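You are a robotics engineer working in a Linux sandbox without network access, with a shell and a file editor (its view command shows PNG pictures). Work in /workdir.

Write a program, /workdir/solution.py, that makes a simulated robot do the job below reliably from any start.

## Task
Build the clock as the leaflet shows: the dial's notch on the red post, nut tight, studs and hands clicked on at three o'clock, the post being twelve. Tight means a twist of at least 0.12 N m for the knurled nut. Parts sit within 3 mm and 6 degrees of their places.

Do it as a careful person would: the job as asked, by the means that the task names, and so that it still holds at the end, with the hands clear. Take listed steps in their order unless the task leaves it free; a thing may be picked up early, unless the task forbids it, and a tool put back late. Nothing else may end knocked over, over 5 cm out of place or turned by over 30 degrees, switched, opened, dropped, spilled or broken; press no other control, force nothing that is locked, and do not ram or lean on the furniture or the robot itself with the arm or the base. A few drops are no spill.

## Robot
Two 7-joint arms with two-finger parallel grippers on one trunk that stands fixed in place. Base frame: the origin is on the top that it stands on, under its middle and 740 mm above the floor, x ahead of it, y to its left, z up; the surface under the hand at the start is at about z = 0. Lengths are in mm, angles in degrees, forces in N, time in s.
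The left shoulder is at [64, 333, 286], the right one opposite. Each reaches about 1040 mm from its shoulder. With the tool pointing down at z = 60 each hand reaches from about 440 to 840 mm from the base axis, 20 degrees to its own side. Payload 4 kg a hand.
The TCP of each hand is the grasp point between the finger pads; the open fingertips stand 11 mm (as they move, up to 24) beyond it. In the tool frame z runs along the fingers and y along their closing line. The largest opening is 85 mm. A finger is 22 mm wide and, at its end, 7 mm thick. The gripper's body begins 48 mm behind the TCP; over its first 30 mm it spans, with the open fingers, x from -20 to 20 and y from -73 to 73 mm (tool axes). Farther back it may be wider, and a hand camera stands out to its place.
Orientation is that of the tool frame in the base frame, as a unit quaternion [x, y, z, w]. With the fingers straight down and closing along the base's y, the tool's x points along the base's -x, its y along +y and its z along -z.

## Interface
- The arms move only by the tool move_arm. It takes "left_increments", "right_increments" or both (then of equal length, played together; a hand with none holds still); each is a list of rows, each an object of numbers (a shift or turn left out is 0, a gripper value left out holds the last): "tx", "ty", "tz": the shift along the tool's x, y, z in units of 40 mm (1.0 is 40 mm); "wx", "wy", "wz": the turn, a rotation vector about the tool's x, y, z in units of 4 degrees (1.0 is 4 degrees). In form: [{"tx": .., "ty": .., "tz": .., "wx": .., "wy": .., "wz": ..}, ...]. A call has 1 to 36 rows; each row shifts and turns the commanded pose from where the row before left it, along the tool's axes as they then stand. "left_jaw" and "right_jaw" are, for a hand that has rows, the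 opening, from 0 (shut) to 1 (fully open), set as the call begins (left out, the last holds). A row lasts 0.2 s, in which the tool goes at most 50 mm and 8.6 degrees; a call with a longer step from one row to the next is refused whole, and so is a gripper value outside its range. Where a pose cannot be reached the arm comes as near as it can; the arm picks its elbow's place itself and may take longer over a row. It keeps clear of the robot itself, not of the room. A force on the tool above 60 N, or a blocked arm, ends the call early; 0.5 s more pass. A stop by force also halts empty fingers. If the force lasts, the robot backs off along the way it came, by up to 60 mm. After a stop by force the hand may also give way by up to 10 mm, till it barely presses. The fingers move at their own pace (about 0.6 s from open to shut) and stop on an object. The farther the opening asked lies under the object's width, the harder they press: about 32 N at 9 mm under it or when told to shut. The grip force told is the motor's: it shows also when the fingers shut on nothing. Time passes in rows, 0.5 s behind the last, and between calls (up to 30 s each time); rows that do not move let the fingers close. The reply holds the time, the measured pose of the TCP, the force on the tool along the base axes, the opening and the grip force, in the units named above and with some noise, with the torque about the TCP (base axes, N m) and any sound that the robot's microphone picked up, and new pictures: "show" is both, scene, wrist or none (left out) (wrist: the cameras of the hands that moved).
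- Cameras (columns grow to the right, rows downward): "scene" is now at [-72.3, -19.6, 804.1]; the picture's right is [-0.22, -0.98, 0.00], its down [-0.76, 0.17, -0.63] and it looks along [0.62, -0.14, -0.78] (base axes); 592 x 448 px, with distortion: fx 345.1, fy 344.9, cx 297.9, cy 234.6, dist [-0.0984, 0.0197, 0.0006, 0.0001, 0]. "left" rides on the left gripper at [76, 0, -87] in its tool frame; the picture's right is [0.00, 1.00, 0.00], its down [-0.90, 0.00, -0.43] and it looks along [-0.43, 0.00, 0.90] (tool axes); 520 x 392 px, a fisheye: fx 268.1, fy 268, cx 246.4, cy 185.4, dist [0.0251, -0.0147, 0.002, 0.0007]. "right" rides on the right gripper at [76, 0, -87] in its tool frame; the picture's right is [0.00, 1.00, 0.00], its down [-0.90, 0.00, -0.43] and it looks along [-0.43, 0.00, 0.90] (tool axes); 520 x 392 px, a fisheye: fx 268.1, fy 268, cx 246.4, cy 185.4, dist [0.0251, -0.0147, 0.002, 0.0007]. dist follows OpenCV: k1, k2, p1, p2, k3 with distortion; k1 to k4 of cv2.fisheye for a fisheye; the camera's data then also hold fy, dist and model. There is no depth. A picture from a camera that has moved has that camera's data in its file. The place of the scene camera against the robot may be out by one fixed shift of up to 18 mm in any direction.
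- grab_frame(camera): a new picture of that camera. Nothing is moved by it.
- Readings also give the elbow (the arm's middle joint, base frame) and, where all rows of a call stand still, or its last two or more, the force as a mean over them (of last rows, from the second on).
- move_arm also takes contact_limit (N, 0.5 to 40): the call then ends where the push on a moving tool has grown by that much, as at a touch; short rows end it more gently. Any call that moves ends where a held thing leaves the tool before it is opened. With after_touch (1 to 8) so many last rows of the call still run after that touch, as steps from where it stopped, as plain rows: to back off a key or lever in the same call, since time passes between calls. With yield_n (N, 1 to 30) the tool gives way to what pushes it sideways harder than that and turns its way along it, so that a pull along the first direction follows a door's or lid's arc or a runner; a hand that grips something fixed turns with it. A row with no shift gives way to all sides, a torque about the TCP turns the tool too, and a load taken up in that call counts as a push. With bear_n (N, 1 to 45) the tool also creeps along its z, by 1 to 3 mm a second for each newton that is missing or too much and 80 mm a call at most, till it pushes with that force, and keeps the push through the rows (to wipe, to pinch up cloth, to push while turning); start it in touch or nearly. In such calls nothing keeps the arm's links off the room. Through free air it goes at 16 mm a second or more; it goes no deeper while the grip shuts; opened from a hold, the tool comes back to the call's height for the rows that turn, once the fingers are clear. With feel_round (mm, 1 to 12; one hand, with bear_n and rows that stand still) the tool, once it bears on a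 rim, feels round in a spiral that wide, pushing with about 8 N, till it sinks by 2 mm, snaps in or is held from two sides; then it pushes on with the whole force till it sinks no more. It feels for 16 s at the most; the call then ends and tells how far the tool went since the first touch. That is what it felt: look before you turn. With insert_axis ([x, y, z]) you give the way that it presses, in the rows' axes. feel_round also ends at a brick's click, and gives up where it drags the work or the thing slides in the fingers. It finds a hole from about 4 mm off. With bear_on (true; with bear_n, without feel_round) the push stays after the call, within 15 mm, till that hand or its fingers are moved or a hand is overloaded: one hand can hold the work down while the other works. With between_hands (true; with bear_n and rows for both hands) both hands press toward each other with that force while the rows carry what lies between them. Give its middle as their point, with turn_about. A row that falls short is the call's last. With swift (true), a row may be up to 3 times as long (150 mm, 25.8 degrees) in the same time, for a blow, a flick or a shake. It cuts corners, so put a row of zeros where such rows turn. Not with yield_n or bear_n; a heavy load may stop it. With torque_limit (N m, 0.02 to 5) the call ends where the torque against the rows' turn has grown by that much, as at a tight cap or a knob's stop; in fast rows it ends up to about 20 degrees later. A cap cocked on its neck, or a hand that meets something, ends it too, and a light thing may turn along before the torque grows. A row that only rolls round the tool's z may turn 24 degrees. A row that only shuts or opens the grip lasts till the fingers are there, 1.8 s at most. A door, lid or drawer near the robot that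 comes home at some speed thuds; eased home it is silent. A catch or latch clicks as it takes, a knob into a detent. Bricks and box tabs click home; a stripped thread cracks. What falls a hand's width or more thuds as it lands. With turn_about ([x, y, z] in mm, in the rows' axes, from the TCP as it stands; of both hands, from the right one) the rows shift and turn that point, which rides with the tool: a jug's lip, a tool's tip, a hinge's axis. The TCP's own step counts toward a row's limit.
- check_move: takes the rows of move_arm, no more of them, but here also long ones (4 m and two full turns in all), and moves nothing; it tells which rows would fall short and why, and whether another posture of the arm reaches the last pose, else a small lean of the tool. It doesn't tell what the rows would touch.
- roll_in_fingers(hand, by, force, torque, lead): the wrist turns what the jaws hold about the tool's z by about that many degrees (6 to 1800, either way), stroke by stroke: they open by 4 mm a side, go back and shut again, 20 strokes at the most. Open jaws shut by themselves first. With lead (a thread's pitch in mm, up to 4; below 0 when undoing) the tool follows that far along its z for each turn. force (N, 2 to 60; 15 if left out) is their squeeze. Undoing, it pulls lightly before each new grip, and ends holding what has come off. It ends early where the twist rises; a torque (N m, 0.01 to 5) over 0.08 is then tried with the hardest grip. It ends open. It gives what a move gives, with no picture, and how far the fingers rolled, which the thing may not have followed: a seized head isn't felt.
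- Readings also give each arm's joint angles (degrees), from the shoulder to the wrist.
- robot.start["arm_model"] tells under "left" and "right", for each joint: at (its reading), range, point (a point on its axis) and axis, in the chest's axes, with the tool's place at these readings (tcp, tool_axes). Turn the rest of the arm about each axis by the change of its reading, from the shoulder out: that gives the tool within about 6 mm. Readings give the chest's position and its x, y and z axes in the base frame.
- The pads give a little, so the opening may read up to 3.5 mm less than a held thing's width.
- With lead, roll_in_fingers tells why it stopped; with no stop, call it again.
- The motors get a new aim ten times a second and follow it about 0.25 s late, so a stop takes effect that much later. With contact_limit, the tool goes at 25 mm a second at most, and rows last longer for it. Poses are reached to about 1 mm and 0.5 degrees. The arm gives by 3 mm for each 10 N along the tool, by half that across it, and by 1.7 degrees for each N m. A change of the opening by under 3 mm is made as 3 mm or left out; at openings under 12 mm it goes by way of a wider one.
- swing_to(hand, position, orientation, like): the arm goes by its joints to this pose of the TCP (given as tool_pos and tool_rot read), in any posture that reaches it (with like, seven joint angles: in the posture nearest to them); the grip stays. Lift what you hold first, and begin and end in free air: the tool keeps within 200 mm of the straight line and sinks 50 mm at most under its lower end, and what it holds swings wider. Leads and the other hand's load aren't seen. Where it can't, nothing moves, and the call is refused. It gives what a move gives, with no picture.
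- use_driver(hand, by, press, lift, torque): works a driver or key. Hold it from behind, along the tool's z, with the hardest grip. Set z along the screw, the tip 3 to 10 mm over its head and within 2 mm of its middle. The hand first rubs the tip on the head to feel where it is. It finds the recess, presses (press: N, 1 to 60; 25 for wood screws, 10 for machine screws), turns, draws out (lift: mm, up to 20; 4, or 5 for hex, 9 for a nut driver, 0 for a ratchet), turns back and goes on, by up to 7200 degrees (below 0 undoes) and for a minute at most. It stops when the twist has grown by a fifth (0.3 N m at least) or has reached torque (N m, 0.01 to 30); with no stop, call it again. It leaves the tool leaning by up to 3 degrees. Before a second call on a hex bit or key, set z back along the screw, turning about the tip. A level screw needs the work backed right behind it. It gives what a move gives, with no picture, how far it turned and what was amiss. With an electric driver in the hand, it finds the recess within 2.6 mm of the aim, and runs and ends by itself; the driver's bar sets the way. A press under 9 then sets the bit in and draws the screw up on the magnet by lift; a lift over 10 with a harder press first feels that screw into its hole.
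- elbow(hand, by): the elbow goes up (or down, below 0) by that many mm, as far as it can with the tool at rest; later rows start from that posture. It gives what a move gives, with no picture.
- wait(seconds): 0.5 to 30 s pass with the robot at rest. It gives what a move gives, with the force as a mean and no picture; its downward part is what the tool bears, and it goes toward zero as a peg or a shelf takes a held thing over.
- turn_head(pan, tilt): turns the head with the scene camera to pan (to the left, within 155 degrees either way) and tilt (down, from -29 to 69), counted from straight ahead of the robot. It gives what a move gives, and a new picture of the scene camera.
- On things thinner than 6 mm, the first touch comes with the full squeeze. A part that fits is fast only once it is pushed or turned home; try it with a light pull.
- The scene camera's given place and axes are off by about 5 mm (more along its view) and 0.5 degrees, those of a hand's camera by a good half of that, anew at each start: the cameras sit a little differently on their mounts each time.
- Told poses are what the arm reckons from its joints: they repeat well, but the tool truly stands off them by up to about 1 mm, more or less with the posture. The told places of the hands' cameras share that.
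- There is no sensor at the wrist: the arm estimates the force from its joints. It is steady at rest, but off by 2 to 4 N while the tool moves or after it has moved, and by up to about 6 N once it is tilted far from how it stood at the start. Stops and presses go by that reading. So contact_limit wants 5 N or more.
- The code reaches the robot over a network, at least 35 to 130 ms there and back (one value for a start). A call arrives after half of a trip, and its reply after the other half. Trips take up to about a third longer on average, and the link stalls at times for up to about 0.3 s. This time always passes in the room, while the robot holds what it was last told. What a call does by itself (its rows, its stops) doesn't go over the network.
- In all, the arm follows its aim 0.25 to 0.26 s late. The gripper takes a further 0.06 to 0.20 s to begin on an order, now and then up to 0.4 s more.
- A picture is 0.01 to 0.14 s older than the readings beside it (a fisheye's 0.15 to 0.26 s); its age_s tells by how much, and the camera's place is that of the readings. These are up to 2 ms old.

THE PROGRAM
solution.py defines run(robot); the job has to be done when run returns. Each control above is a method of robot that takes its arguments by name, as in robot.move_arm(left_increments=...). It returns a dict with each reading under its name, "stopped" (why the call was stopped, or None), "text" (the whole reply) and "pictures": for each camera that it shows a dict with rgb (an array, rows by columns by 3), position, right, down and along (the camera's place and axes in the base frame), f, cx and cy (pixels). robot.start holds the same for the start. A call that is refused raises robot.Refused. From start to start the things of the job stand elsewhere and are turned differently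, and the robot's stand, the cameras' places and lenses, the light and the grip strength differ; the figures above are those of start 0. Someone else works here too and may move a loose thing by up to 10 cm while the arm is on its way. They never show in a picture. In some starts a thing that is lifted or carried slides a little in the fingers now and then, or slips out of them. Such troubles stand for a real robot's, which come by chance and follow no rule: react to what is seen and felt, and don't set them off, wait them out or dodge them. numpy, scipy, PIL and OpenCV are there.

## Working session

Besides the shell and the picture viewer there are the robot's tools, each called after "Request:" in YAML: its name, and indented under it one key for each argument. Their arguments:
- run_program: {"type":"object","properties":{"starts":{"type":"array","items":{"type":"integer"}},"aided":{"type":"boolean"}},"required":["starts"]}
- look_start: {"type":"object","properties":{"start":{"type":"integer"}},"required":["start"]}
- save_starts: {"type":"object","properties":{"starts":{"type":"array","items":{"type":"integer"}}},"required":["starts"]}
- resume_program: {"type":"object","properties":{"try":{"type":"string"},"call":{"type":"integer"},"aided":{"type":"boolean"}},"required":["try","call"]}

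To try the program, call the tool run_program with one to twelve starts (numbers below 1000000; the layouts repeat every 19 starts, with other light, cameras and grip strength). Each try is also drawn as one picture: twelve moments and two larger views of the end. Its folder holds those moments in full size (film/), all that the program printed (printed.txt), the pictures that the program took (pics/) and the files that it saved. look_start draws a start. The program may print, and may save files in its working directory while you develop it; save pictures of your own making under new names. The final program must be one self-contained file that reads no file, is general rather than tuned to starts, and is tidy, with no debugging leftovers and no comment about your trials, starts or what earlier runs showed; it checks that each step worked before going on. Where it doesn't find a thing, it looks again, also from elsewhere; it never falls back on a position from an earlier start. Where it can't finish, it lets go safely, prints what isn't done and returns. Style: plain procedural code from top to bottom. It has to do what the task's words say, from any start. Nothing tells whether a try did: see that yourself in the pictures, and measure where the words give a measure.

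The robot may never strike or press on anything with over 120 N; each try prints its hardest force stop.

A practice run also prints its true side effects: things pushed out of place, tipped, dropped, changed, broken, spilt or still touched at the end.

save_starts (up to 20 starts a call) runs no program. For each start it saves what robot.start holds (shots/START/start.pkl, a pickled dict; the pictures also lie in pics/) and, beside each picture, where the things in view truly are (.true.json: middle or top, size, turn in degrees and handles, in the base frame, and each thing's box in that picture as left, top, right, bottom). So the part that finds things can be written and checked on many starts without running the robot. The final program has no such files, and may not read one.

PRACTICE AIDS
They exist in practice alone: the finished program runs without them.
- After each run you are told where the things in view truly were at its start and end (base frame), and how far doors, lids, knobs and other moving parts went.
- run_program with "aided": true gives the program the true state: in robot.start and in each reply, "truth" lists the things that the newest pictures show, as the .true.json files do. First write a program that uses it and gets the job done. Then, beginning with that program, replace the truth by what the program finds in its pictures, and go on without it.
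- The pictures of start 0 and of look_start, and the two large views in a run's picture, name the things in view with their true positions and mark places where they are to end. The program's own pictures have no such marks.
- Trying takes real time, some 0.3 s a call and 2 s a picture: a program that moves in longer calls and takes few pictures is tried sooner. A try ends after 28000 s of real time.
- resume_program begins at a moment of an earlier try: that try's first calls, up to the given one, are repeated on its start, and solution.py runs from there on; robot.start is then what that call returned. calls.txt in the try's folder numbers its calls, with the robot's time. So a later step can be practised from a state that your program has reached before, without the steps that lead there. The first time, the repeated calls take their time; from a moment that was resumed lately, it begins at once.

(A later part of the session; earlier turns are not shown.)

```bash
cd /workdir && cat src/e_grasp.py src/f_dial.py
```

```text
# ---------------------------------------------------------------- picking up and putting down

# How far along the fingers' width a small part may be taken from their middle, the best first.
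SLIDES = (0, -3, 3, -5, 5, -7, 7, -11, 11, -16, 16, -22, 22)


def fixed_obstacles(with_hands=True):
    """Points along the upper edges of the fixtures, the jig and what is built on it."""
    blocks = [RACK, BAR] + [(*rest[:4], 24) for rest in HAND_RESTS if with_hands]
    on_board = [box(half_x, half_y, z, spacing=2) + [x, y, 0, 0, 0] for x, y, half_x, half_y, z in blocks]
    on_jig = [box(86, 86, 14), JIG_RIM, ring(3.5, 69, middle=(RED_POST_RADIUS, 0))]
    if "movement" in known["fitted"]:
        on_jig += [ring(8, 71), ring(2, SHAFT_TOP)]
    if "dial" in known["fitted"]:
        on_jig += [ring(DIAL_RADIUS, 61, count=120)] + [ring(6, 69, middle=HOLE_RADIUS * heading(way)[:2]) for way in known["studded"]]
    return np.vstack([to_base(known["board"], np.vstack(on_board)[:, :3]), to_base(known["jig"], np.vstack(on_jig)[:, :3])])


def brass_around(views, place, reach):
    """Points on the tops of the brass things round a place: where all views that see a point show brass."""
    brass, sighted = True, False
    for view in views:
        top, seen, points = top_view(view, brassiness(view), place, 15, reach, 1.0)
        brass, sighted = brass & ((top > 0.24) | ~seen), sighted | seen
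    solid = cv2.morphologyEx((brass & sighted).astype(np.uint8), cv2.MORPH_OPEN, np.ones((4, 4), np.uint8))
    return points[cv2.dilate(solid, np.ones((3, 3), np.uint8)) > 0] + 4.5 * UP


def clearance(points, position, rotation, inner, opening):
    """The least distance of these points from the gripper, its fingers anywhere between two openings."""
    x, y, z = ((points - position) @ rotation).T
    back, half = tip_reach(inner) - z, opening / 2
    half_x = np.interp(back, [20, 37, 48, 85, 100, 115], [11, 14, 20, 20, 38, 48])
    half_y = np.interp(back, [10, 18, 37, 48, 85, 100, 115], [half + 7.5, half + 14, half + 19, half + 33, 64 + half / 5, 64, 50])
    between = np.minimum(inner / 2 - np.abs(y), 68 - back)
    return float(np.min(np.max([np.abs(x) - half_x, np.abs(y) - half_y, between, -back], 0), initial=50))


def choose_grasp(kind, place, loose, yaws, slides, usable):
    """The freest grasp of a part for which usable(grip) holds, as a grip with the tool's pose and the room round it.

    With a slide of over 8 mm the fingers come down beside the part and move in sideways, nudging loose things off."""
    width, options = PARTS[kind]["width"], []
    fixed, loose = (points[np.hypot(*(points - place[:3]).T[:2]) < 110] for points in (fixed_obstacles(kind not in HANDS), loose))
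    for lean in (0, -6, -12, -18, -24, -30):
        for (rank, tips), yaw, slide in product(enumerate(PARTS[kind]["tips"]), yaws, slides):
            rotation, entry = downward(yaw, lean), (slide - 5 * np.sign(slide)) * (abs(slide) > 8 and width < 30)
            position = (place[:3] + (tips - 11 * np.sin(np.radians(lean))) * UP + (slide - entry) * heading(yaw)
                        - tip_reach(width) * rotation[:, 2])
            grip = dict(kind=kind, lean=lean, yaw=yaw - place[3], offset=(place[:3] - position) @ rotation, tips=tips,
                        pose=(position, rotation), entry=entry * heading(yaw))
            if (tips < 0 and place[2] != BAR[4]) or not reachable(position, rotation) or not usable(grip):
                continue
            high, crowd = (points[points[:, 2] > place[2] + tips] for points in (fixed, loose))
            for spare in (13, 10) if kind == "movement" else (10, 7, 4.5):
                room = clearance(np.vstack([high, crowd]), position + grip["entry"], rotation, width, width + spare)
                if entry:
                    room = min(room, clearance(high, position, rotation, width, width + spare))
                merit = (min(room, 3) + 2 * min(room, 1) - 0.15 * abs(slide - slides[0]) - 2 * bool(entry) + 0.25 * spare
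                         - 2.5 * rank - 0.002 * abs(roll_of(yaw, place) - roll_now()))
                options.append((merit, dict(grip, room=room, opening=width + spare)))
        if any(grip["room"] > 0 for _, grip in options):
            break
    return max(options, key=lambda option: option[0])[1] if options else None


def holding(grip):
    return -5 < gap() - PARTS[grip["kind"]]["width"] < 2.5 and known["reply"]["right_grip_force"] > 0.6


def plan_grasp(kind, place, views, yaws=range(0, 360, 10), slides=SLIDES, usable=lambda grip: True):
    brass = brass_around(views, place, 60 + PARTS[kind]["width"] / 4)
    others = brass[np.hypot(*(brass - place[:3]).T[:2]) > PARTS[kind]["width"] / 2 + (5.5 if kind == "lying stud" else 2.5)]
    grip = choose_grasp(kind, place, others, yaws, slides, usable)
    if grip is None:
        raise Trouble("the %s is out of reach" % kind)
    log("  grasp", {key: np.round(value, 1).tolist() for key, value in grip.items() if key not in ("kind", "pose")}, yaw_of(grip["pose"][1]))
    return grip


def pick_up(grip, place):
    """Takes a part as planned, after a last look at it. False where it has moved or didn't come along."""
    kind, (position, rotation), part = grip["kind"], grip["pose"], PARTS[grip["kind"]]
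    travel(position + 32 * UP, yaw_of(rotation), grip["lean"], height=pose()[0][2], jaw=grip["opening"])
    seen, share = measure(kind, [look()], place, 0.0)
    log("  last look", seen - place, share)
    if share < 0.35 or apart(seen, place) > 2.5:
        return False
    error = at(seen - place, 0) / 2
    resting = grip["tips"] == 0
    if approach(position + error + grip["entry"] + resting * 2 * UP, rotation, limit=6) and grip["entry"].any():
        shift(-grip["entry"], step=2, contact_limit=8)
    if resting:
        shift(-4.5 * UP, step=0.8, contact_limit=5)
    if pose()[0][2] < position[2] + 2.5:
        grip["offset"] = (place[:3] + error - pose()[0]) @ pose()[1] * [1, 0, 1]
        set_jaw(part["width"] - part["squeeze"])
    if not holding(grip):
        set_jaw(grip["opening"])
    shift(30 * UP, step=8)
    return holding(grip)


def check_grip(grip, view):
    """Measures how far the held part has slid along the fingers' width, and how far a hand has turned."""
    (position, rotation), kind = view["tool"], grip["kind"]
    place = np.r_[position + rotation @ grip["offset"], yaw_of(rotation) - grip["yaw"]]
    layer, outline, along = PARTS[kind]["layer"], PARTS[kind]["outline"], heading(yaw_of(rotation))
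    if kind != "movement":
        view = dict(view, free=np.ones_like(view["free"]))
        outline = outline[10:] if kind in HANDS else outline[np.abs(np.cos(np.radians(outline[:, 3] - grip["yaw"]))) > 0.7]

    def moved(values):
        return place + np.r_[values[0] * along, values[1]]

    image, turns = layer(view), range(-12, 13, 2) if kind in HANDS else [0]
    start = max(product(np.arange(-7, 7.1, 0.5), turns), key=lambda values: contrast(view, image, outline, moved(values)))
    values, share = fit([view], layer, lambda view, values: draw(view, outline, moved(values)), start, [3, 6 * (kind in HANDS)], (3, 2, 2))
    log("  in hand", kind, values, share, "true", true_offset(place) @ along)
    if share > 0.3:
        seen = moved(values * [1 if abs(values[0]) > 1.5 else 0.4, 1])
        grip["offset"], grip["yaw"] = (seen[:3] - position) @ rotation, yaw_of(rotation) - seen[3]


def seating(grip, seat, ways, margin=0):
    """The tool's pose that puts the held part at a seat, turned one of these ways, both in the clock's axes; or None."""
    for way in ways:
        rotation = downward(known["jig"][3] + way + grip["yaw"], grip["lean"])
        position = to_base(known["jig"], seat) - rotation @ grip["offset"]
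        if reachable(position, rotation, margin):
            return position, rotation
    return None


def bring_over(grip, seat, ways):
    """Checks the grip over the plain board, then carries the part over its seat and measures the jig there.

    Gives the pose that seats the part, or None where it was lost."""
    for attempt in range(4):
        goal = seating(grip, seat, ways, 6) or seating(grip, seat, ways)
        if goal is None:
            raise Trouble("the seat of the %s is out of reach" % grip["kind"])
        if attempt == 0:
            aside = at(known["jig"], TRAVEL_Z) + 160 * heading(known["board"][3])
            travel(aside, bearing(aside) + roll_of(yaw_of(goal[1]), goal[0]), grip["lean"])
            if holding(grip):
                check_grip(grip, look())
        if holding(grip):
            travel(at(goal[0], TRAVEL_Z), yaw_of(goal[1]), grip["lean"])
        if not holding(grip):
            return None
        if not track_jig(look()):
            find_jig_again(grip["lean"])
            continue
        way = min(ways, key=lambda way: abs(wrap(known["jig"][3] + way + grip["yaw"] - yaw_of(goal[1]))))
        better = seating(grip, seat, [way], -8)
        if better is not None and apart(better[0], goal[0]) < 12:
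            return better
    raise Trouble("the jig doesn't stay in its place")


def fetch(name, hints, seat, ways):
    """Finds a part, picks it up and brings it over its seat. Gives the grip and the pose that seats it, or None."""
    kind, place, views = find(name, hints)
    hints[:] = [place]
    if kind != name:
        hints[:] = turn_stud_over(kind, place, views)
        return None
    round_part = not PARTS[name]["turns"]
    yaws = np.arange(0, 360, 10) if round_part else place[3] + np.arange(0, 360, 180 if name in HANDS else 90)
    slides = {"movement": (0, -6, 6, -12, 12), "hour hand": (0,), "minute hand": (0,)}.get(name, SLIDES)
    grip = plan_grasp(kind, place, views, yaws, slides, lambda grip: seating(dict(grip, yaw=grip["yaw"] * (not round_part)), seat, ways, 10))
    if not pick_up(grip, place):
        return None
    hints.clear()
    if round_part:
        grip["yaw"] = 0.0
    goal = bring_over(grip, seat, ways)
    return None if goal is None else (grip, *goal)


def let_go(grip, spare, z):
    """Opens the fingers a little and lifts the tool to the height z."""
    set_jaw(PARTS[grip["kind"]]["width"] + spare)
    move(at(known["aim"]["right"][0], z), step=8, still=2)


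# ---------------------------------------------------------------- the dial

PINCH_DEPTH = 20.0


def notch_way(view, dial):
    """The direction from the dial's middle to its red notch."""
    rim = np.array([[at(dial, dial[2] + 6) + radius * heading(way) for way in range(360)] for radius in (76, 78, 80, 82)])
    return float(uniform_filter1d(sample(redness(view), project(view, rim)).mean(0), 11, mode="wrap").argmax())


def sight_dial(guess):
    """Looks at the dial on its pedestal; gives its place, the yaw pointing to its notch."""
    for z in (170, 230):
        travel(at(guess, z) - 85 * heading(bearing(guess)), bearing(guess) + 180, min(lean_for(guess), -20), jaw=85)
        view = look()
        place, _ = match(view, brightness(view), guess, guess[2] + 6, 110, 2, rimmed(9, disc(DIAL_RADIUS, 70)), 95)[0]
        place, _ = fit_place([view], brightness, ring(84.7, 6, 6, count=72), np.r_[at(place, guess[2]), 0], [10, 10, 0, 0], (8, 4))
        place, share = fit_place([view], brightness, dial_outline(), np.r_[place[:3], notch_way(view, place)], [3, 3, 0, 5])
        log("  dial", place, share)
        if share > 0.7:
            return place
    raise Trouble("the dial is not on its pedestal")


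def spin_dial(middle, top, angle, yaw, lean):
    """Turns the dial about its middle by the friction of the open fingertips; yaw is the tool's at half the angle."""
    def touching(part, z):
        rotation = downward(yaw + (part - 0.5) * angle, lean)
        return at(middle, z) - rotation @ [-11, 0, tip_reach(85)], rotation

    travel(touching(0, top + 25)[0], yaw - angle / 2, lean, jaw=85)
    move(*touching(0, top + 7), step=10)
    move(*touching(0, top - 8), step=1.5, contact_limit=5)
    z = (pose()[0] + pose()[1] @ [-11, 0, tip_reach(85)])[2] - 4
    move(*touching(0, z), step=2, still=1)
    follow("right", [touching(part, z) for part in np.linspace(0.1, 1, 10)], swing=5, still=1)
    move(*touching(1, top + 30), step=10)


def pinching(way, tilt):
    """Tool pointing along way and down by tilt, one finger above the other, its camera on the left."""
    along, side = heading(way) * np.cos(np.radians(tilt)) - UP * np.sin(np.radians(tilt)), heading(way + 90)
    return np.c_[side, np.cross(along, side), along]


def wedge_gap(angle):
    """The opening at which fingers that stand at this angle to the dial touch both of its faces."""
    return (6 + PINCH_DEPTH * np.sin(np.radians(angle))) / np.cos(np.radians(angle))


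def rim_pose(dial, way, lifted):
    """The tool's pose at the near rim while the dial is tipped by lifted over the far edge of its pedestal."""
    rotation, opening = pinching(way, 40 - lifted), wedge_gap(40 - 2 * lifted)
    corner = dial[:3] + 35 * heading(way) - 120 * pinching(way, lifted)[:, 2]
    return corner + rotation @ [0, opening / 2, PINCH_DEPTH - tip_reach(opening)], rotation


def pinch_way(dial):
    """The direction to pinch the dial in that keeps the gripper farthest from the jig."""
    def room(way):
        return min(clearance(obstacles, *rim_pose(dial, way, lifted), 0, wedge_gap(40 - 2 * lifted) + 8) for lifted in (0, 10, 20))

    obstacles, straight = fixed_obstacles(), known["board"][3] + 180
    log("  pinch rooms", [round(room(straight + angle)) for angle in range(-30, 16, 5)])
    return straight + max(range(-30, 16, 5), key=lambda angle: min(room(straight + angle), 8) - abs(angle + 20) / 50)


def lift_dial(dial, way):
    """Wedges the fingers on the dial's rim, tips it until they lie flat on it, and lifts it. False where it stays behind."""
    position, rotation = rim_pose(dial, way, 0)
    travel(at(dial, 150) - 120 * heading(way), way - 90)
    before = position - 40 * rotation[:, 2]
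    if not arrive([(before + 60 * UP, rotation), (before, rotation)], jaw=wedge_gap(40) + 8):
        raise Trouble("the dial is out of reach")
    if move(position, rotation, step=5, contact_limit=8, still=1)["stopped"] and np.linalg.norm(pose()[0] - position) > 4:
        move(before, rotation, step=10)
        return False
    set_jaw(0)
    follow("right", [rim_pose(dial, way, lifted) for lifted in np.linspace(2, 20, 10)], step=10, still=2)
    shift(40 * UP, step=8)
    return holding_dial()


def holding_dial():
    return 2 < gap() < 9


def lay_dial(dial, way):
    """Carries the pinched dial over the shaft and lowers it there, its notch at the red post."""
    def carrying(middle, z, way, tilt):
        return at(middle, z) - pinching(way, tilt) @ [0, -3, DIAL_RADIUS - PINCH_DEPTH + tip_reach(6)], pinching(way, tilt)

    jig = known["jig"]
    final = way + wrap(jig[3] - dial[3])
    arrive([carrying(dial, TRAVEL_Z, way, 20), carrying(jig, TRAVEL_Z, final, 8)], step=20, swing=4)
    if not holding_dial():
        raise Trouble("the dial slipped out of the fingers")
    approach(*carrying(jig, 65, final, 8), (33, 27, 22, 0), limit=5)
    log("  dial lowered to", (pose()[0] - carrying(jig, 0, final, 8)[0]))
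    set_jaw(18)
    shift(-35 * heading(final), step=3, contact_limit=10)
    arrive([(known["aim"]["right"][0] + 80 * UP, known["aim"]["right"][1])])
    arrive([(at(jig, 190) - 60 * heading(final), downward(final - 90))], jaw=85)


def dial_on_jig():
    """Measures the dial on the jig from two sides: its place, and its tilt about x and y."""
    jig, views = known["jig"], []
    for roll in (130, 230) if roll_now() < 180 else (230, 130):
        travel(at(jig, 150) - 10 * heading(bearing(jig) + roll), bearing(jig) + roll, jaw=85)
        views.append(look())
    start = np.r_[at(jig, SEAT["dial"] + 3), jig[3], 0, 0]
    dial, _ = fit_place(views, brightness, ring(84.7, 6, 6, count=72), start, [5, 5, 5, 0, 4, 4], (14, 8, 4))
    dial, share = fit_place(views, brightness, dial_outline(), np.r_[dial[:3], notch_way(views[0], dial), dial[4:]], [3, 3, 3, 5, 3, 3])
    log("  dial on jig", dial - np.r_[jig, 0, 0], share)
    if share < 0.6 or apart(dial, jig) > 6:
        raise Trouble("the dial is not on the shaft")
    return dial


def fit_dial():
    """Turns the dial on its pedestal so that it arrives notch to post, carries it over and sees that it lies flat."""
    dial = to_base(known["board"], PEDESTAL)
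    for _ in range(10):
        dial = sight_dial(dial)
        way, jig = pinch_way(dial), known["jig"]
        final = known["board"][3] + wrap(jig[3] - known["board"][3], 90) + 180 - 27
        missing = wrap(jig[3] - (final - way) - dial[3])
        log("  dial way", way, "final", final, "missing", missing)
        if abs(missing) > 6:
            spin_dial(dial, dial[2] + 6, np.clip(missing / 0.95, -72, 72), bearing(dial) + 180, min(lean_for(dial), -15))
        elif lift_dial(dial, way):
            break
    else:
        raise Trouble("the dial could not be picked up")
    lay_dial(dial, way)
    for attempt in range(5):
        dial, jig = dial_on_jig(), known["jig"]
        off = wrap(jig[3] - dial[3])
        if abs(dial[2] - SEAT["dial"]) < 2 and np.hypot(*dial[4:]) < 2 and abs(off) < 3:
            known["jig"] = np.r_[dial[:2], 0, dial[3]]
            return
        yaw = min((jig[3], jig[3] + 180), key=lambda yaw: abs(roll_of(yaw, jig) - 180))
        spin_dial(jig, dial[2] + 6, off + np.sign(off) * (1 + attempt), yaw, -8)
    raise Trouble("the dial doesn't lie flat with its notch on the post")
```

```bash
cd /workdir && cat src/g_steps.py src/h_turn.py src/y_run.py src/zdev.py; cat build.py full.py
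```

```text
# ---------------------------------------------------------------- the other parts, in the leaflet's order

BUSH = ring(4, BUSH_TOP, 18.5, count=20)
FREE_WAYS = (0, 180, 90, 270, 45, 135, 225, 315)


def height_at(name, seat, way=0.0):
    """Measures a part that stands over its seat, from where the tool is: its place, and the share of its outline."""
    view = look()
    track_jig(view)
    place = np.r_[to_base(known["jig"], seat), known["jig"][3] + way]
    turns = np.arange(-14, 15, 2) if name in HANDS else [0]
    start = clearest(name, view, [place + [0, 0, rise, angle] for rise in range(-1, 20) for angle in turns])
    seen, share = measure(name, [view], start, 3.0, 0.4)
    log("  height", name, seen - place, share)
    return seen - place, share


def fit_movement():
    hints, seat = [], [0, 0, SEAT["movement"]]
    for _ in range(6):
        fetched = fetch("movement", hints, seat, (0, 90, 180, 270))
        if fetched is None:
            continue
        grip, position, rotation = fetched
        if approach(position + 9 * UP, rotation):
            shift(-11 * UP, step=1.5, contact_limit=6)
        log("  movement at", pose()[0] - position)
        let_go(grip, 12, 100)
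        jig = known["jig"]
        views = close_views(at(jig, SEAT["movement"]))
        track_jig(views[0])
        jig = known["jig"]
        body, share = fit_place(views, darkness, box(28.3, 28.3, 16, 9), np.r_[at(jig, SEAT["movement"] + 2), jig[3]], [3, 3, 4, 4], (7, 4, 3, 2))
        shaft, shown = fit_place(views, yellowness, BUSH, np.r_[at(body, 0), 0], [2, 2, 0, 0])
        log("  movement seat", body - jig, share, shaft - jig, shown)
        if share > 0.6 and apart(body, jig) < 2 and body[2] < SEAT["movement"] + 1 and apart(shaft, jig) < 2.5:
            known["rim"] = JIG_RIM - np.r_[to_local(jig, shaft[:3]), 0, 0]
            known["jig"] = np.r_[shaft[:3], jig[3]]
            return
        hints[:] = [body]
    raise Trouble("the movement doesn't sit in the jig")


def thread_on(name, hints):
    """Lowers a washer or the nut over the shaft and lets go of it.

    Gives the height at which it left the fingers, or None where it never got to the shaft."""
    seat = [0, 0, SEAT[name]]
    ways = sorted(FREE_WAYS, key=lambda way: abs(roll_of(known["jig"][3] + way, known["jig"]) - 180))
    fetched = fetch(name, hints, seat, ways)
    for attempt in range(4):
        if fetched is None:
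            return None
        grip, position, rotation = fetched
        last = SEAT[name] + 1.3 - min(grip["tips"], 0)
        approach(position + (last - SEAT[name]) * UP, rotation, np.array([SHAFT_TOP + 9, SHAFT_TOP + 3, 79.5, 72.5, last]) - last, limit=5)
        reached = SEAT[name] + pose()[0][2] - position[2]
        log("  threaded to", reached, pose()[0] - position)
        if holding(grip) and name != "rubber washer" and (75 if name == "nut" else BUSH_TOP - 2) < reached < 80:
            feel_in(8)
            reached = SEAT[name] + pose()[0][2] - position[2]
        if reached < 80 or not holding(grip) or attempt == 3:
            break
        goal = bring_over(grip, seat, ways)
        fetched = None if goal is None else (grip, *goal)
    let_go(grip, 10, 115)
    return reached


def settle(top):
    """Presses a washer down the shaft with the fingertips; gives how far above its proper top they come to rest."""
    for roll in (180, 130, 230, 90):
        track_jig(look())
        rest = press_home(known["jig"], bearing(known["jig"]) + roll, 0, 11, top, 5)
        if rest < 1.3:
            return rest
    raise Trouble("a washer is stuck on the shaft")


def fit_washer(name):
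    hints, top = [], SEAT[name] + (2.8 if name == "rubber washer" else 1.6)
    for _ in range(6):
        reached = thread_on(name, hints)
        if reached is not None and (reached < SEAT[name] + 5 or settle(top) > -0.9 or reached < SHAFT_TOP - 3):
            return
    raise Trouble("the %s isn't on the shaft" % name)


def screw_down():
    """Rolls the nut down its thread until it resists with more than the twist asked for. False where it never does."""
    for _ in range(7):
        yaw = bearing(known["jig"]) + 180
        travel(at(known["jig"], 118), yaw, height=118, jaw=26)
        track_jig(look())
        approach(at(known["jig"], SEAT["nut"] + 4 + tip_reach(16)), downward(yaw), (16, 8, 0))
        reply = command("roll_in_fingers", hand="right", by=1800, force=20, torque=0.18, lead=0.75)
        known["aim"]["right"] = pose()
        move(at(pose()[0], 118), step=8, still=2)
        if "torque asked" in str(reply["stopped"]):
            return True
        error, share = height_at("nut top", [0, 0, SEAT["nut"]])
    return False


def fit_nut():
    hints = []
    for _ in range(5):
        if thread_on("nut", hints) is None:
            continue
        error, share = height_at("nut top", [0, 0, SEAT["nut"]])
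        if share > 0.4 and error[2] < 10 and screw_down():
            error, share = height_at("nut top", [0, 0, SEAT["nut"]])
            if error[2] < 2.5:
                return
    raise Trouble("the nut isn't tight")


def snapped():
    return "snap" in known["sounds"]


def feel_in(push):
    """Feels the held part off a rim and into its seat."""
    shift(STILL, still=3, bear_n=push, feel_round=2.5, insert_axis=[float(value) for value in -UP @ pose()[1]])
    known["aim"]["right"] = pose()


def push_down(lowest, most):
    """Pushes down step by step until something clicks, the force is too much or the tool is at its lowest."""
    rest = force()[2]
    for _ in range(14):
        if snapped() or force()[2] - rest > most or pose()[0][2] < lowest:
            break
        shift(-1.5 * UP, still=1)


def lower_in(position, rotation, lifts):
    """Lowers the held part to just over the pose that seats it. False where it stays on the rim of its seat."""
    known["sounds"] = ""
    approach(position + 2 * UP, rotation, lifts, limit=5)
    log("  lowered to", pose()[0] - position)
    if 3.5 < pose()[0][2] - position[2] < 8:
        feel_in(9)
        log("  felt to", pose()[0] - position)
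    return pose()[0][2] - position[2] <= 3.5


def press_home(point, yaw, lean, opening, top, most=40):
    """Presses on a part with the fingertips, either side of what stands in its middle, until it clicks or resists.

    Gives how far above the part's proper top they got to."""
    rotation, known["sounds"] = downward(yaw, lean), ""
    position = at(point, top) - tip_reach(opening) * rotation[:, 2]
    start = max(position[2] + 22, 113)
    travel(at(position, start), yaw, lean, height=pose()[0][2], jaw=opening)
    approach(position, rotation, (start - position[2], start - position[2] - 3, 0), limit=6)
    if most < 8 and pose()[0][2] > position[2] + 4:
        feel_in(8)
    push_down(position[2] - 3, most)
    rest = pose()[0][2] - position[2]
    log("  pressed to", pose()[0] - position, force(), snapped())
    move(at(position, start + 3), step=8)
    set_jaw(26)
    return rest


def place_part(name, hints, seat, ways, lifts):
    """Fetches a stud or a hand and lowers it into its seat. Gives the grip and the pose that seats it, or None."""
    fetched = fetch(name, hints, seat, ways)
    for _ in range(4):
        if fetched is None or lower_in(*fetched[1:], lifts):
            return fetched
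        goal = bring_over(fetched[0], seat, ways)
        fetched = None if goal is None else (fetched[0], *goal)
    raise Trouble("the %s doesn't go into its seat" % name)


def fit_stud(way):
    hints, seat = [], HOLE_RADIUS * heading(way) + SEAT["stud"] * UP
    for _ in range(10):
        placed = place_part("stud", hints, seat, way + np.array(FREE_WAYS[:2] if way == 0 else FREE_WAYS), (16, 10, 5, 0))
        if placed is None:
            continue
        grip, position, rotation = placed
        push_down(position[2] - 1.5, 22)
        log("  pushed to", pose()[0] - position, force(), snapped())
        let_go(grip, 8, 115)
        if not snapped():
            press_home(to_base(known["jig"], seat), yaw_of(rotation) + 90 * (way == 0), grip["lean"], 0, SEAT["stud"] + 8)
        if snapped():
            known["studded"].append(way)
            return
        hints[:] = [to_base(known["jig"], seat)]
    raise Trouble("a stud isn't clicked in")


def fit_studs():
    """The hole nearest to the rack comes last: studs that lie wrong are stood up in it."""
    for way in sorted((0, 90, 180, 270), key=lambda way: -abs(wrap(known["jig"][3] + way - known["board"][3]))):
        fit_stud(way)


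def fit_hand(name):
    hints, seat, way = [], [0, 0, SEAT[name]], -90 if name == "hour hand" else 0
    for _ in range(6):
        placed = place_part(name, hints, seat, [way], np.array([SHAFT_TOP + 8, SHAFT_TOP + 2.5, SEAT[name] + 2]) - SEAT[name] - 2)
        if placed is None:
            continue
        grip, position, rotation = placed
        push_down(position[2] - 1.5, 26)
        log("  pushed to", pose()[0] - position, force(), snapped())
        let_go(grip, 10, 130)
        error, share = height_at(name, seat, way)
        if not snapped() and share > 0.4 and abs(error[3]) < 3.5:
            press_home(known["jig"], yaw_of(rotation), grip["lean"], 7, SEAT[name] + 5.5)
            error, share = height_at(name, seat, way)
        if snapped():
            return
        hints[:] = [to_base(known["jig"], seat)]
    raise Trouble("the %s isn't clicked on" % name)


# ---------------------------------------------------------------- studs that lie wrong

def free_spot(grip, lean, views):
    """The tool's pose that sets the held stud down on a free patch of the board, leaning by so much."""
    board, options = known["board"], []
    brass = brass_around(views, to_base(board, [230, -40, 0]), 170)
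    obstacles = np.vstack([fixed_obstacles(), brass[::3]])
    middle = grip["offset"] + 4 * UP @ grip["pose"][1]
    for u, v, angle in product(range(130, 200, 15), range(-110, 21, 15), (0, -15, 15, -30)):
        rotation, point = downward(board[3] + angle, lean), to_base(board, [u, v, BOARD[4] + 7])
        position = point - rotation @ middle
        room = min(clearance(obstacles, position, rotation, 12, 24), np.hypot(*(obstacles - point).T[:2]).min() - 22)
        options.append((min(room, 10) - abs(v + 50) / 100 - abs(angle) / 30, room, position, rotation, point))
    best = max(options, key=lambda option: option[0])
    log("  free spot", best[1], to_local(board, best[4]), yaw_of(best[3]) - board[3])
    return best[2:]


def lay_stud(grip, lean):
    """Sets the held stud down on its side on the board; gives the point where it lies."""
    travel(to_base(known["board"], [210, -40, 170]), known["board"][3] + 90)
    position, rotation, point = free_spot(grip, lean, [look()])
    travel(position + 35 * UP, yaw_of(rotation), lean)
    approach(position - 1.5 * UP, rotation, (14, 7, 0), limit=5)
    set_jaw(16)
    set_jaw(22)
    shift(30 * UP, step=6)
    return at(point, BOARD[4])


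def stand_stud(grip):
    """Turns a stud that was picked up lying, and drops its pin into the dial's nearest hole; gives that point."""
    way = min((0, 90, 180, 270), key=lambda way: abs(wrap(known["jig"][3] + way - known["board"][3])))
    seat = HOLE_RADIUS * heading(way) + SEAT["stud"] * UP
    upright = dict(kind="stud", lean=-86, yaw=0.0, offset=grip["offset"] + 6 * UP @ grip["pose"][1] + [-4, 0, 0])
    rotation = downward(known["jig"][3] + way, upright["lean"])
    travel(to_base(known["jig"], seat + 25 * UP) - rotation @ upright["offset"], yaw_of(rotation), upright["lean"])
    if holding(grip):
        view = look()
        track_jig(view)
        check_grip(upright, view)
        position = to_base(known["jig"], seat) - rotation @ upright["offset"]
        lower_in(position, rotation, (14, 8, 5, 0))
        log("  stood at", pose()[0] - position)
        set_jaw(20)
        shift(30 * UP, step=6)
    return to_base(known["jig"], seat)


def turn_stud_over(kind, place, views):
    """Gives a stud that lies wrong a quarter turn, or moves it to where there is room for that.

    Gives the places to look for it at afterwards."""
    grip = plan_grasp(kind, place, views, [place[3]] if kind == "lying stud" else range(0, 360, 10), (-7, -6, -8))
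    cramped = grip["room"] < -0.5
    if cramped:
        grip = plan_grasp(kind, place, views)
    if not pick_up(grip, place):
        return [place]
    if cramped:
        return [lay_stud(grip, grip["lean"])]
    return [stand_stud(grip) if kind == "lying stud" else lay_stud(grip, -66)]


# ---------------------------------------------------------------- the job

STEPS = [("movement", fit_movement), ("rubber washer", lambda: fit_washer("rubber washer")), ("dial", fit_dial),
         ("brass washer", lambda: fit_washer("brass washer")), ("nut", fit_nut), ("studs", fit_studs),
         ("hour hand", lambda: fit_hand("hour hand")), ("minute hand", lambda: fit_hand("minute hand"))]


def survey():
    move(at(pose()[0], 370))
    move([330, 220, 380], hand="left")
    find_board()
    find_jig()
    measure_board()


def park():
    travel(to_base(known["board"], [200, 0, 280]), known["board"][3] + 45, jaw=85)


def run(robot):
    known.update(robot=robot, reply=robot.start, sounds="", fitted=[], studded=[], mount={"right": np.zeros(6), "scene": np.zeros(6)})
    known["aim"] = {hand: pose(hand) for hand in ("left", "right")}
    try:
        survey()
        for name, step in STEPS:
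            step()
            known["fitted"].append(name)
    except Trouble as trouble:
        print("Stopped: %s. Not done: %s." % (trouble, ", ".join(name for name, _ in STEPS if name not in known["fitted"])))
    park()
# ---- development hooks
import pickle as _pk, sys as _sys
np.set_printoptions(linewidth=200, suppress=True, precision=2)
_look, _command, _print = look, command, print
_log = open("log.txt", "w")
def log(*a): _print(*a, file=_log, flush=True)
def print(*a): log(*a); _print(*a)
def _state(): return {k: x for k, x in known.items() if k not in ("robot", "reply")}
def _truth(r):
    if "truth" in r: known["truth"] = r["truth"]
def tru(name):
    return [t for t in known.get("truth", []) if t["name"] == name]
def look(camera="right"):
    r = known["robot"].grab_frame(camera=camera); _truth(r)
    v = view_of(r["pictures"][camera], camera)
    n = known["npic"] = known.get("npic", 0) + 1
    d = {k: x for k, x in v.items() if k not in ("image", "free")}
    known["ncall"] = known.get("ncall", 0) + 1
    d["known"] = _state()
    d["who"] = [_sys._getframe(i).f_code.co_name for i in (1, 2)]
    _pk.dump(d, open("v%03d.pkl" % n, "wb"))
    log("   [%d] pic %d %s %s" % (known["ncall"], n, camera, d["who"]))
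    if "truth" in r: open("truth.txt", "a").write("pic %d: %s\n" % (n, "; ".join("%s %s y%s t%s" % (t["name"], t["centre"], t["yaw"], t["tilt"]) for t in r["truth"] if t["name"] not in ("leaflet", "clock work board"))))
    return v
def command(name, **a):
    known["ncall"] = known.get("ncall", 0) + 1
    r = _command(name, **a)
    h = "left" if ("left_increments" in a or a.get("hand") == "left") else "right"
    opts = {k.replace("_increments", "").replace("contact_limit", "cl"): (len(x) if k.endswith("increments") else (round(x, 2) if isinstance(x, float) else x)) for k, x in a.items() if k not in ("position", "orientation", "like") and x is not None}
    extra = {k: x for k, x in r.items() if not k.startswith(("left", "right", "chest", "head", "stopped")) and k not in ("text", "pictures", "t", "stopped", "truth")}
    e = pose(h)[0] - known["aim"][h][0]
    log("   [%d] t%.0f %s%s p%s e%s F%s g%s/%s %s %s" % (known["ncall"], r["t"], "" if name == "move_arm" else name, str(opts).replace("'", ""), r[h + "_tool_pos"], np.round(e, 1), r[h + "_ft_force"], r[h + "_finger_gap"], r[h + "_grip_force"], (r["stopped"] or "")[:250], str(extra)[:500] if extra else ""))
    open("texts.txt", "a").write("[%d] %s\n" % (known["ncall"], r["text"]))
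    return r
def mark(label):
    _pk.dump(_state(), open("state_%s.pkl" % label, "wb")); log("== mark", label, "call", known.get("ncall", 0))
def begin(robot, path=None):
    known.update(robot=robot, reply=robot.start, sounds="", fitted=[], studded=[], mount={c: np.zeros(6) for c in ("left", "right", "scene")})
    known["aim"] = {h: pose(h) for h in ("left", "right")}
    _truth(robot.start)
    if path:
        known.update(_pk.loads(path))
def true_offset(place):
    T = [np.array(t["centre"]) - place[:3] for t in known.get("truth", [])]
    return min(T, key=lambda d: np.hypot(*d[:2]) + 0.3 * abs(d[2] - 5)) if T else np.zeros(3)
"""build.py exp.py [run label|picNo]: solution.py = src + dev hooks + experiment"""
import sys,glob,pickle
s=''.join(open(f).read() for f in sorted(glob.glob('/workdir/src/[a-y]_*.py')))
if len(sys.argv)>1:
    s+='\n'+open('/workdir/src/zdev.py').read()
    st=None
    if len(sys.argv)>2:
        R=glob.glob(f'/workdir/runs/{sys.argv[2]}')[0]
        d=pickle.load(open(f'{R}/v{int(sys.argv[3]):03d}.pkl','rb'))['known'] if sys.argv[3].isdigit() else pickle.load(open(f'{R}/state_{sys.argv[3]}.pkl','rb'))
        d.pop('aim',None); d.pop('truth',None)
        st=pickle.dumps(d); print('resume at call',d['ncall'])
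    s+=f'\nSTATE={st!r}\n'+open(sys.argv[1]).read()
open('/workdir/solution.py','w').write(s.rstrip('\n')+'\n')
compile(s,'solution.py','exec')
def run(robot):
    begin(robot,STATE)
    import traceback
    try:
        if STATE is None: survey(); mark('survey')
        for name, step in STEPS:
            if name in known['fitted']: continue
            step(); known["fitted"].append(name); mark(name.replace(' ','_'))
        print('all done')
    except Trouble as trouble:
        print("Stopped:", trouble, known['fitted'])
    except Exception:
        print(traceback.format_exc()[-900:])
    park()
```

```bash
cd /workdir && cat x1.py; cut -c1-220 runs/024_start47/log.txt | head -80; cat ed.py; cat lg.sh lg2.sh; ls runs | tail -30
```

```text
def W():
    look(); t=tru("brass washer"); return (np.array(t[0]['centre']),t[0]['tilt']) if t else None
def run(robot):
    begin(robot,STATE)
    c,t=W(); print('start',c,t)
    # drag it off the bar
    d=heading(known['board'][3]-90); yaw=known['board'][3]+90
    travel(at(c,90),yaw,jaw=0); W()
    move(at(c+3*d,50),step=10); move(at(c+3*d,34),step=1.5,contact_limit=5); shift(-1.5*UP); shift(20*d,step=2); shift(40*UP,step=8)
    for push,lean,steps in ((3,0,(15,12,7)),(6,0,(7,)),(10,0,(7,)),(6,-15,(7,))):
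        set_jaw(26); c,t=W(); print('at',c,t)
        R=downward(yaw,lean); p=at(c,6+11*abs(np.sin(np.radians(lean))))-tip_reach(24)*R[:,2]+ 7*heading(yaw)*(lean!=0)
        move(p+30*UP,R); approach(p+2*UP,R); shift(-4*UP,step=1,contact_limit=5); z=pose()[0][2]
        move(at(p,z-push),step=1,still=2); f=force()
        out=[]
        for g in steps: set_jaw(g); out.append((gap(),known['reply']['right_grip_force'],round(pose()[0][2]-z,1),force()[2]))
        shift((push+35)*UP,step=3,still=2)
        print('push',push,'lean',lean,f,out,'gap',gap(),W())
        if gap()>12:
            move(at(p,z+1),step=4); set_jaw(26); shift(35*UP,step=8)
   [114] pic 32 right ['W', 'run']
start [ 562. -140.   13.] 90
   [115] t188 {right: 17, right_jaw: 0.0} p[562.0, -139.6, 89.8] e[ 0.   0.4 -0.2] F[0.2, 0.1, -1.4] g0.0/29.6  
   [116] pic 33 right ['W', 'run']
   [117] t189 {right: 4} p[564.0, -138.4, 50.0] e[-0.1 -0.5  0. ] F[-0.7, -0.1, -1.4] g0.0/29.9  
   [118] t191 {right: 11, cl: 5} p[564.6, -138.5, 44.4] e[ 0.5 -0.6 10.4] F[0.7, -0.5, 1.1] g0.0/26.6 stopped in row 6 (right hand): the force on the tool changed by as much as was asked; the commanded pose now lies on t
   [119] t192 {right: 1} p[564.8, -138.4, 44.4] e[0.2 0.1 1.5] F[0.8, -0.5, 3.0] g0.0/27.1  
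   [120] t194 {right: 11} p[578.2, -123.8, 42.2] e[-0.5  0.5 -0.7] F[-1.0, -0.6, -1.9] g0.0/29.3  
   [121] t196 {right: 6} p[578.6, -123.4, 83.6] e[-0.1  0.9  0.7] F[-1.0, 0.3, -1.5] g0.0/30.0  
   [122] t198 {right: 3, right_jaw: 0.31} p[578.2, -123.9, 83.0] e[-0.5  0.4  0.1] F[-1.4, 0.3, -1.6] g25.9/0.0  
   [123] pic 34 right ['W', 'run']
at [ 568. -134.    7.] 180
   [124] t199 {right: 1} p[568.3, -133.6, 60.3] e[0.3 0.4 0.4] F[0.0, 1.0, -1.5] g25.9/0.2  
   [125] t200 {right: 1} p[567.6, -133.6, 45.6] e[-0.4  0.4 -0.3] F[-0.2, 0.1, -1.0] g25.9/0.2  
   [126] t201 {right: 3, cl: 8} p[567.7, -133.4, 39.7] e[-0.6  0.9  0.6] F[-1.0, -1.0, 1.7] g25.9/0.1  
   [127] t202 {right: 3, cl: 8} p[567.5, -133.6, 39.7] e[-0.9  1.   7.9] F[-1.1, -0.6, 0.6] g25.9/0.1 stopped in row 3 (right hand): the force on the tool changed by as much as was asked; the commanded pose now lies on t
   [128] t204 {right: 5, cl: 5} p[567.6, -133.6, 39.7] e[0.1 0.  4. ] F[-0.6, -0.6, -0.6] g25.9/0.1 stopped in row 5 (right hand): the force on the tool changed by as much as was asked; the commanded pose now lies on the
   [129] t206 {right: 6} p[567.8, -133.6, 39.6] e[-0.2  0.4  2.9] F[-3.5, -1.0, 5.1] g25.9/0.1  
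   [130] t207 {right: 3, right_jaw: 0.18} p[567.3, -132.1, 39.8] e[-0.7  1.9  3.1] F[-3.0, 1.6, 5.0] g15.7/1.4  
   [131] t209 {right: 3, right_jaw: 0.14} p[569.2, -133.7, 37.0] e[1.2 0.3 0.3] F[1.3, 2.5, -0.5] g13.3/0.1  
   [132] t210 {right: 3, right_jaw: 0.08} p[568.1, -133.2, 36.8] e[0.1 0.8 0.1] F[0.1, 2.2, -0.8] g6.3/0.4  
   [133] t214 {right: 15} p[567.7, -133.8, 74.3] e[-0.3  0.2 -0.4] F[-1.1, 0.2, -2.6] g6.3/0.0  
   [134] pic 35 right ['W', 'run']
push 3 lean 0 [-3.5 -1.   5.1] [(15.7, 1.4, np.float64(0.1), np.float64(5.0)), (13.3, 0.1, np.float64(-2.7), np.float64(-0.5)), (6.3, 0.4, np.float64(-2.9), np.float64(-0.8))] gap 6.3 (array([ 568., -134.,    7.]), 180)
   [135] t215 {right: 3, right_jaw: 0.31} p[567.6, -133.8, 74.1] e[-0.4  0.2 -0.6] F[-1.1, 0.1, -2.6] g26.2/0.1  
   [136] pic 36 right ['W', 'run']
at [ 568. -134.    7.] 180
   [137] t216 {right: 1} p[568.3, -134.6, 59.3] e[ 0.3 -0.6 -0.6] F[-0.5, -0.6, -0.1] g26.2/0.0  
   [138] t217 {right: 1} p[568.2, -133.6, 45.7] e[ 0.2  0.4 -0.2] F[-0.1, -0.4, -0.4] g26.2/0.2  
   [139] t218 {right: 3, cl: 8} p[567.9, -134.3, 39.3] e[ 0.  -0.   0.2] F[-1.5, -1.3, 1.6] g26.2/0.3  
   [140] t220 {right: 3, cl: 8} p[567.7, -134.5, 39.3] e[-0.2 -0.4  7.4] F[-0.9, -1.5, -0.1] g26.2/0.2 stopped in row 3 (right hand): the force on the tool changed by as much as was asked; the commanded pose now lies on 
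   [141] t221 {right: 5, cl: 5} p[567.8, -134.5, 39.3] e[0.1 0.  4. ] F[-0.6, -0.9, -0.6] g26.2/0.1 stopped in row 5 (right hand): the force on the tool changed by as much as was asked; the commanded pose now lies on the
   [142] t224 {right: 9} p[568.1, -134.4, 39.1] e[ 0.1 -0.4  5.8] F[-4.6, -3.5, 10.4] g26.2/0.2  
   [143] t225 {right: 3, right_jaw: 0.08} p[568.5, -133.9, 33.3] e[0.5 0.1 0. ] F[-1.1, 0.1, -0.6] g7.7/0.1  
   [144] t229 {right: 16} p[568.1, -133.5, 73.9] e[ 0.1  0.5 -0.4] F[-1.1, -0.8, -1.5] g7.7/0.0  
   [145] pic 37 right ['W', 'run']
push 6 lean 0 [-4.6 -3.5 10.4] [(7.7, 0.1, np.float64(-6.0), np.float64(-0.6))] gap 7.7 (array([ 568., -134.,    7.]), 180)
   [146] t230 {right: 3, right_jaw: 0.31} p[568.1, -133.5, 73.8] e[ 0.1  0.5 -0.5] F[-1.1, -0.8, -1.4] g26.2/0.1  
   [147] pic 38 right ['W', 'run']
at [ 568. -134.    7.] 180
   [148] t231 {right: 1} p[568.5, -134.2, 59.8] e[ 0.5 -0.2 -0.1] F[-1.1, -0.1, -0.8] g26.2/0.1  
   [149] t232 {right: 1} p[568.8, -134.3, 45.1] e[ 0.8 -0.3 -0.8] F[-0.8, 0.2, -1.5] g26.2/0.2  
   [150] t233 {right: 3, cl: 8} p[568.0, -134.0, 39.6] e[ 0.6 -0.2  0.1] F[-0.3, 0.3, 0.2] g26.2/0.0  
   [151] t235 {right: 3, cl: 8} p[567.8, -134.2, 39.5] e[ 0.4 -0.4  7.3] F[-0.3, 0.3, -1.3] g26.2/0.7 stopped in row 3 (right hand): the force on the tool changed by as much as was asked; the commanded pose now lies on t
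   [152] t236 {right: 5, cl: 5} p[567.9, -134.2, 39.5] e[0.1 0.  4. ] F[-0.6, 0.2, -0.9] g26.2/0.0 stopped in row 5 (right hand): the force on the tool changed by as much as was asked; the commanded pose now lies on the 
   [153] t239 {right: 13} p[568.0, -134.2, 39.4] e[ 0.  -0.2  9.9] F[-4.8, -2.4, 16.1] g26.9/0.7  
   [154] t241 {right: 3, right_jaw: 0.08} p[567.5, -132.8, 31.6] e[-0.5  1.2  2.1] F[-0.6, -1.6, 0.4] g5.2/0.3 stopped in row 3 (right hand): the held thing left the tool; the commanded pose is now the measured one 
   [155] t245 {right: 17} p[568.0, -132.7, 76.1] e[ 0.5  0.1 -0.5] F[-0.3, 1.0, -1.7] g6.3/0.0  
   [156] pic 39 right ['W', 'run']
push 10 lean 0 [-4.8 -2.4 16.1] [(5.2, 0.3, np.float64(-7.9), np.float64(0.4))] gap 6.3 (array([ 569., -135.,    7.]), 180)
   [157] t247 {right: 3, right_jaw: 0.31} p[567.9, -132.7, 76.0] e[ 0.4  0.1 -0.6] F[-0.2, 1.0, -1.7] g26.2/0.0  
   [158] pic 40 right ['W', 'run']
at [ 569. -135.    7.] 180
   [159] t248 {right: 2} p[560.3, -143.6, 62.5] e[0.6 0.8 0.5] F[-1.4, -0.4, -1.0] g26.2/0.1  
   [160] t249 {right: 1} p[560.4, -144.0, 47.2] e[ 0.7  0.4 -0.8] F[-0.7, -0.3, -1.0] g26.2/0.0  
   [161] t250 {right: 3, cl: 8} p[559.4, -144.4, 41.6] e[0.2 0.2 0.1] F[0.8, 0.6, 0.7] g26.2/0.1  
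   [162] t252 {right: 3, cl: 8} p[558.9, -144.7, 41.7] e[-0.5 -0.1  7.5] F[-0.8, -0.3, 0.0] g26.2/0.2 stopped in row 3 (right hand): the force on the tool changed by as much as was asked; the commanded pose now lies on t
   [163] t253 {right: 5, cl: 5} p[559.4, -144.5, 41.7] e[0.5 0.2 4. ] F[0.2, 0.2, -0.6] g26.2/0.7 stopped in row 5 (right hand): the force on the tool changed by as much as was asked; the commanded pose now lies on the r
   [164] t255 {right: 9} p[559.5, -144.4, 41.8] e[-0.2 -0.   6.1] F[-3.1, -1.1, 10.1] g26.2/0.4  
   [165] t258 {right: 3, right_jaw: 0.08} p[560.1, -142.1, 41.8] e[0.4 2.3 6.1] F[-4.4, 0.5, 10.0] g3.5/1.9  
   [166] t262 {right: 16} p[560.3, -143.6, 76.5] e[ 0.6  0.8 -0.2] F[-0.1, 1.2, -2.7] g7.7/0.1  
   [167] pic 41 right ['W', 'run']
push 6 lean -15 [-3.1 -1.1 10.1] [(3.5, 1.9, np.float64(0.1), np.float64(10.0))] gap 7.7 (array([ 569., -135.,    7.]), 180)
"""ed(file, old, new): exact, unique replacement"""
def ed(f,a,b,n=1):
    f='/workdir/src/'+f; s=open(f).read()
    assert s.count(a)==n,(f,s.count(a),a[:60])
    open(f,'w').write(s.replace(a,b))
def edfun(f,name,new):
    import re
    f='/workdir/src/'+f; s=open(f).read()
    m=re.search(r'^def %s\(.*?(?=^\n\n\S|^\n\n\n|\Z)'%name,s,re.S|re.M); assert m,name
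    open(f,'w').write(s[:m.start()]+new.strip('\n')+'\n'+s[m.end():])
#!/bin/bash
# lg.sh run [from-regex] [to-regex] : the log without plain moves
f=runs/$1/log.txt
sed -n "/${2:-.}/,/${3:-zzzz}/p" $f | grep -v "^   \[[0-9]*\] t[0-9]* {right: [0-9]*\(, right_jaw: [0-9.]*\)\?} .*g[0-9./]*  *$" | grep -v "^   \[[0-9]*\] pic" | sed 's/; the commanded pose is now the measured one//; s/stopped in row \([0-9]*\) (right hand)/STOP\1/; s/the right tool went since the first touch/went/' | cut -c1-${W:-190}
#!/bin/bash
# lg2.sh run [from] [to]: only the measurements and the stops
./lg.sh "$@" | grep -v "cl: [0-9]*} .*g[0-9./]*  *$" | grep -v "^  track\|^  candidates" | sed 's/: the force on the tool changed.*//; s/insert_axis: \[[^]]*\]//' 
018_start32
018_start33
018_start36
018_start37
019_start0
019_start12
019_start7
020_start0
020_start12
020_start7
021_start0
021_start1
021_start12
021_start18
021_start4
021_start7
022_start4
023_start40
023_start42
023_start43
023_start44
023_start46
023_start47
023_start48
023_start49
023_start51
023_start52
023_start53
023_start54
024_start47
```

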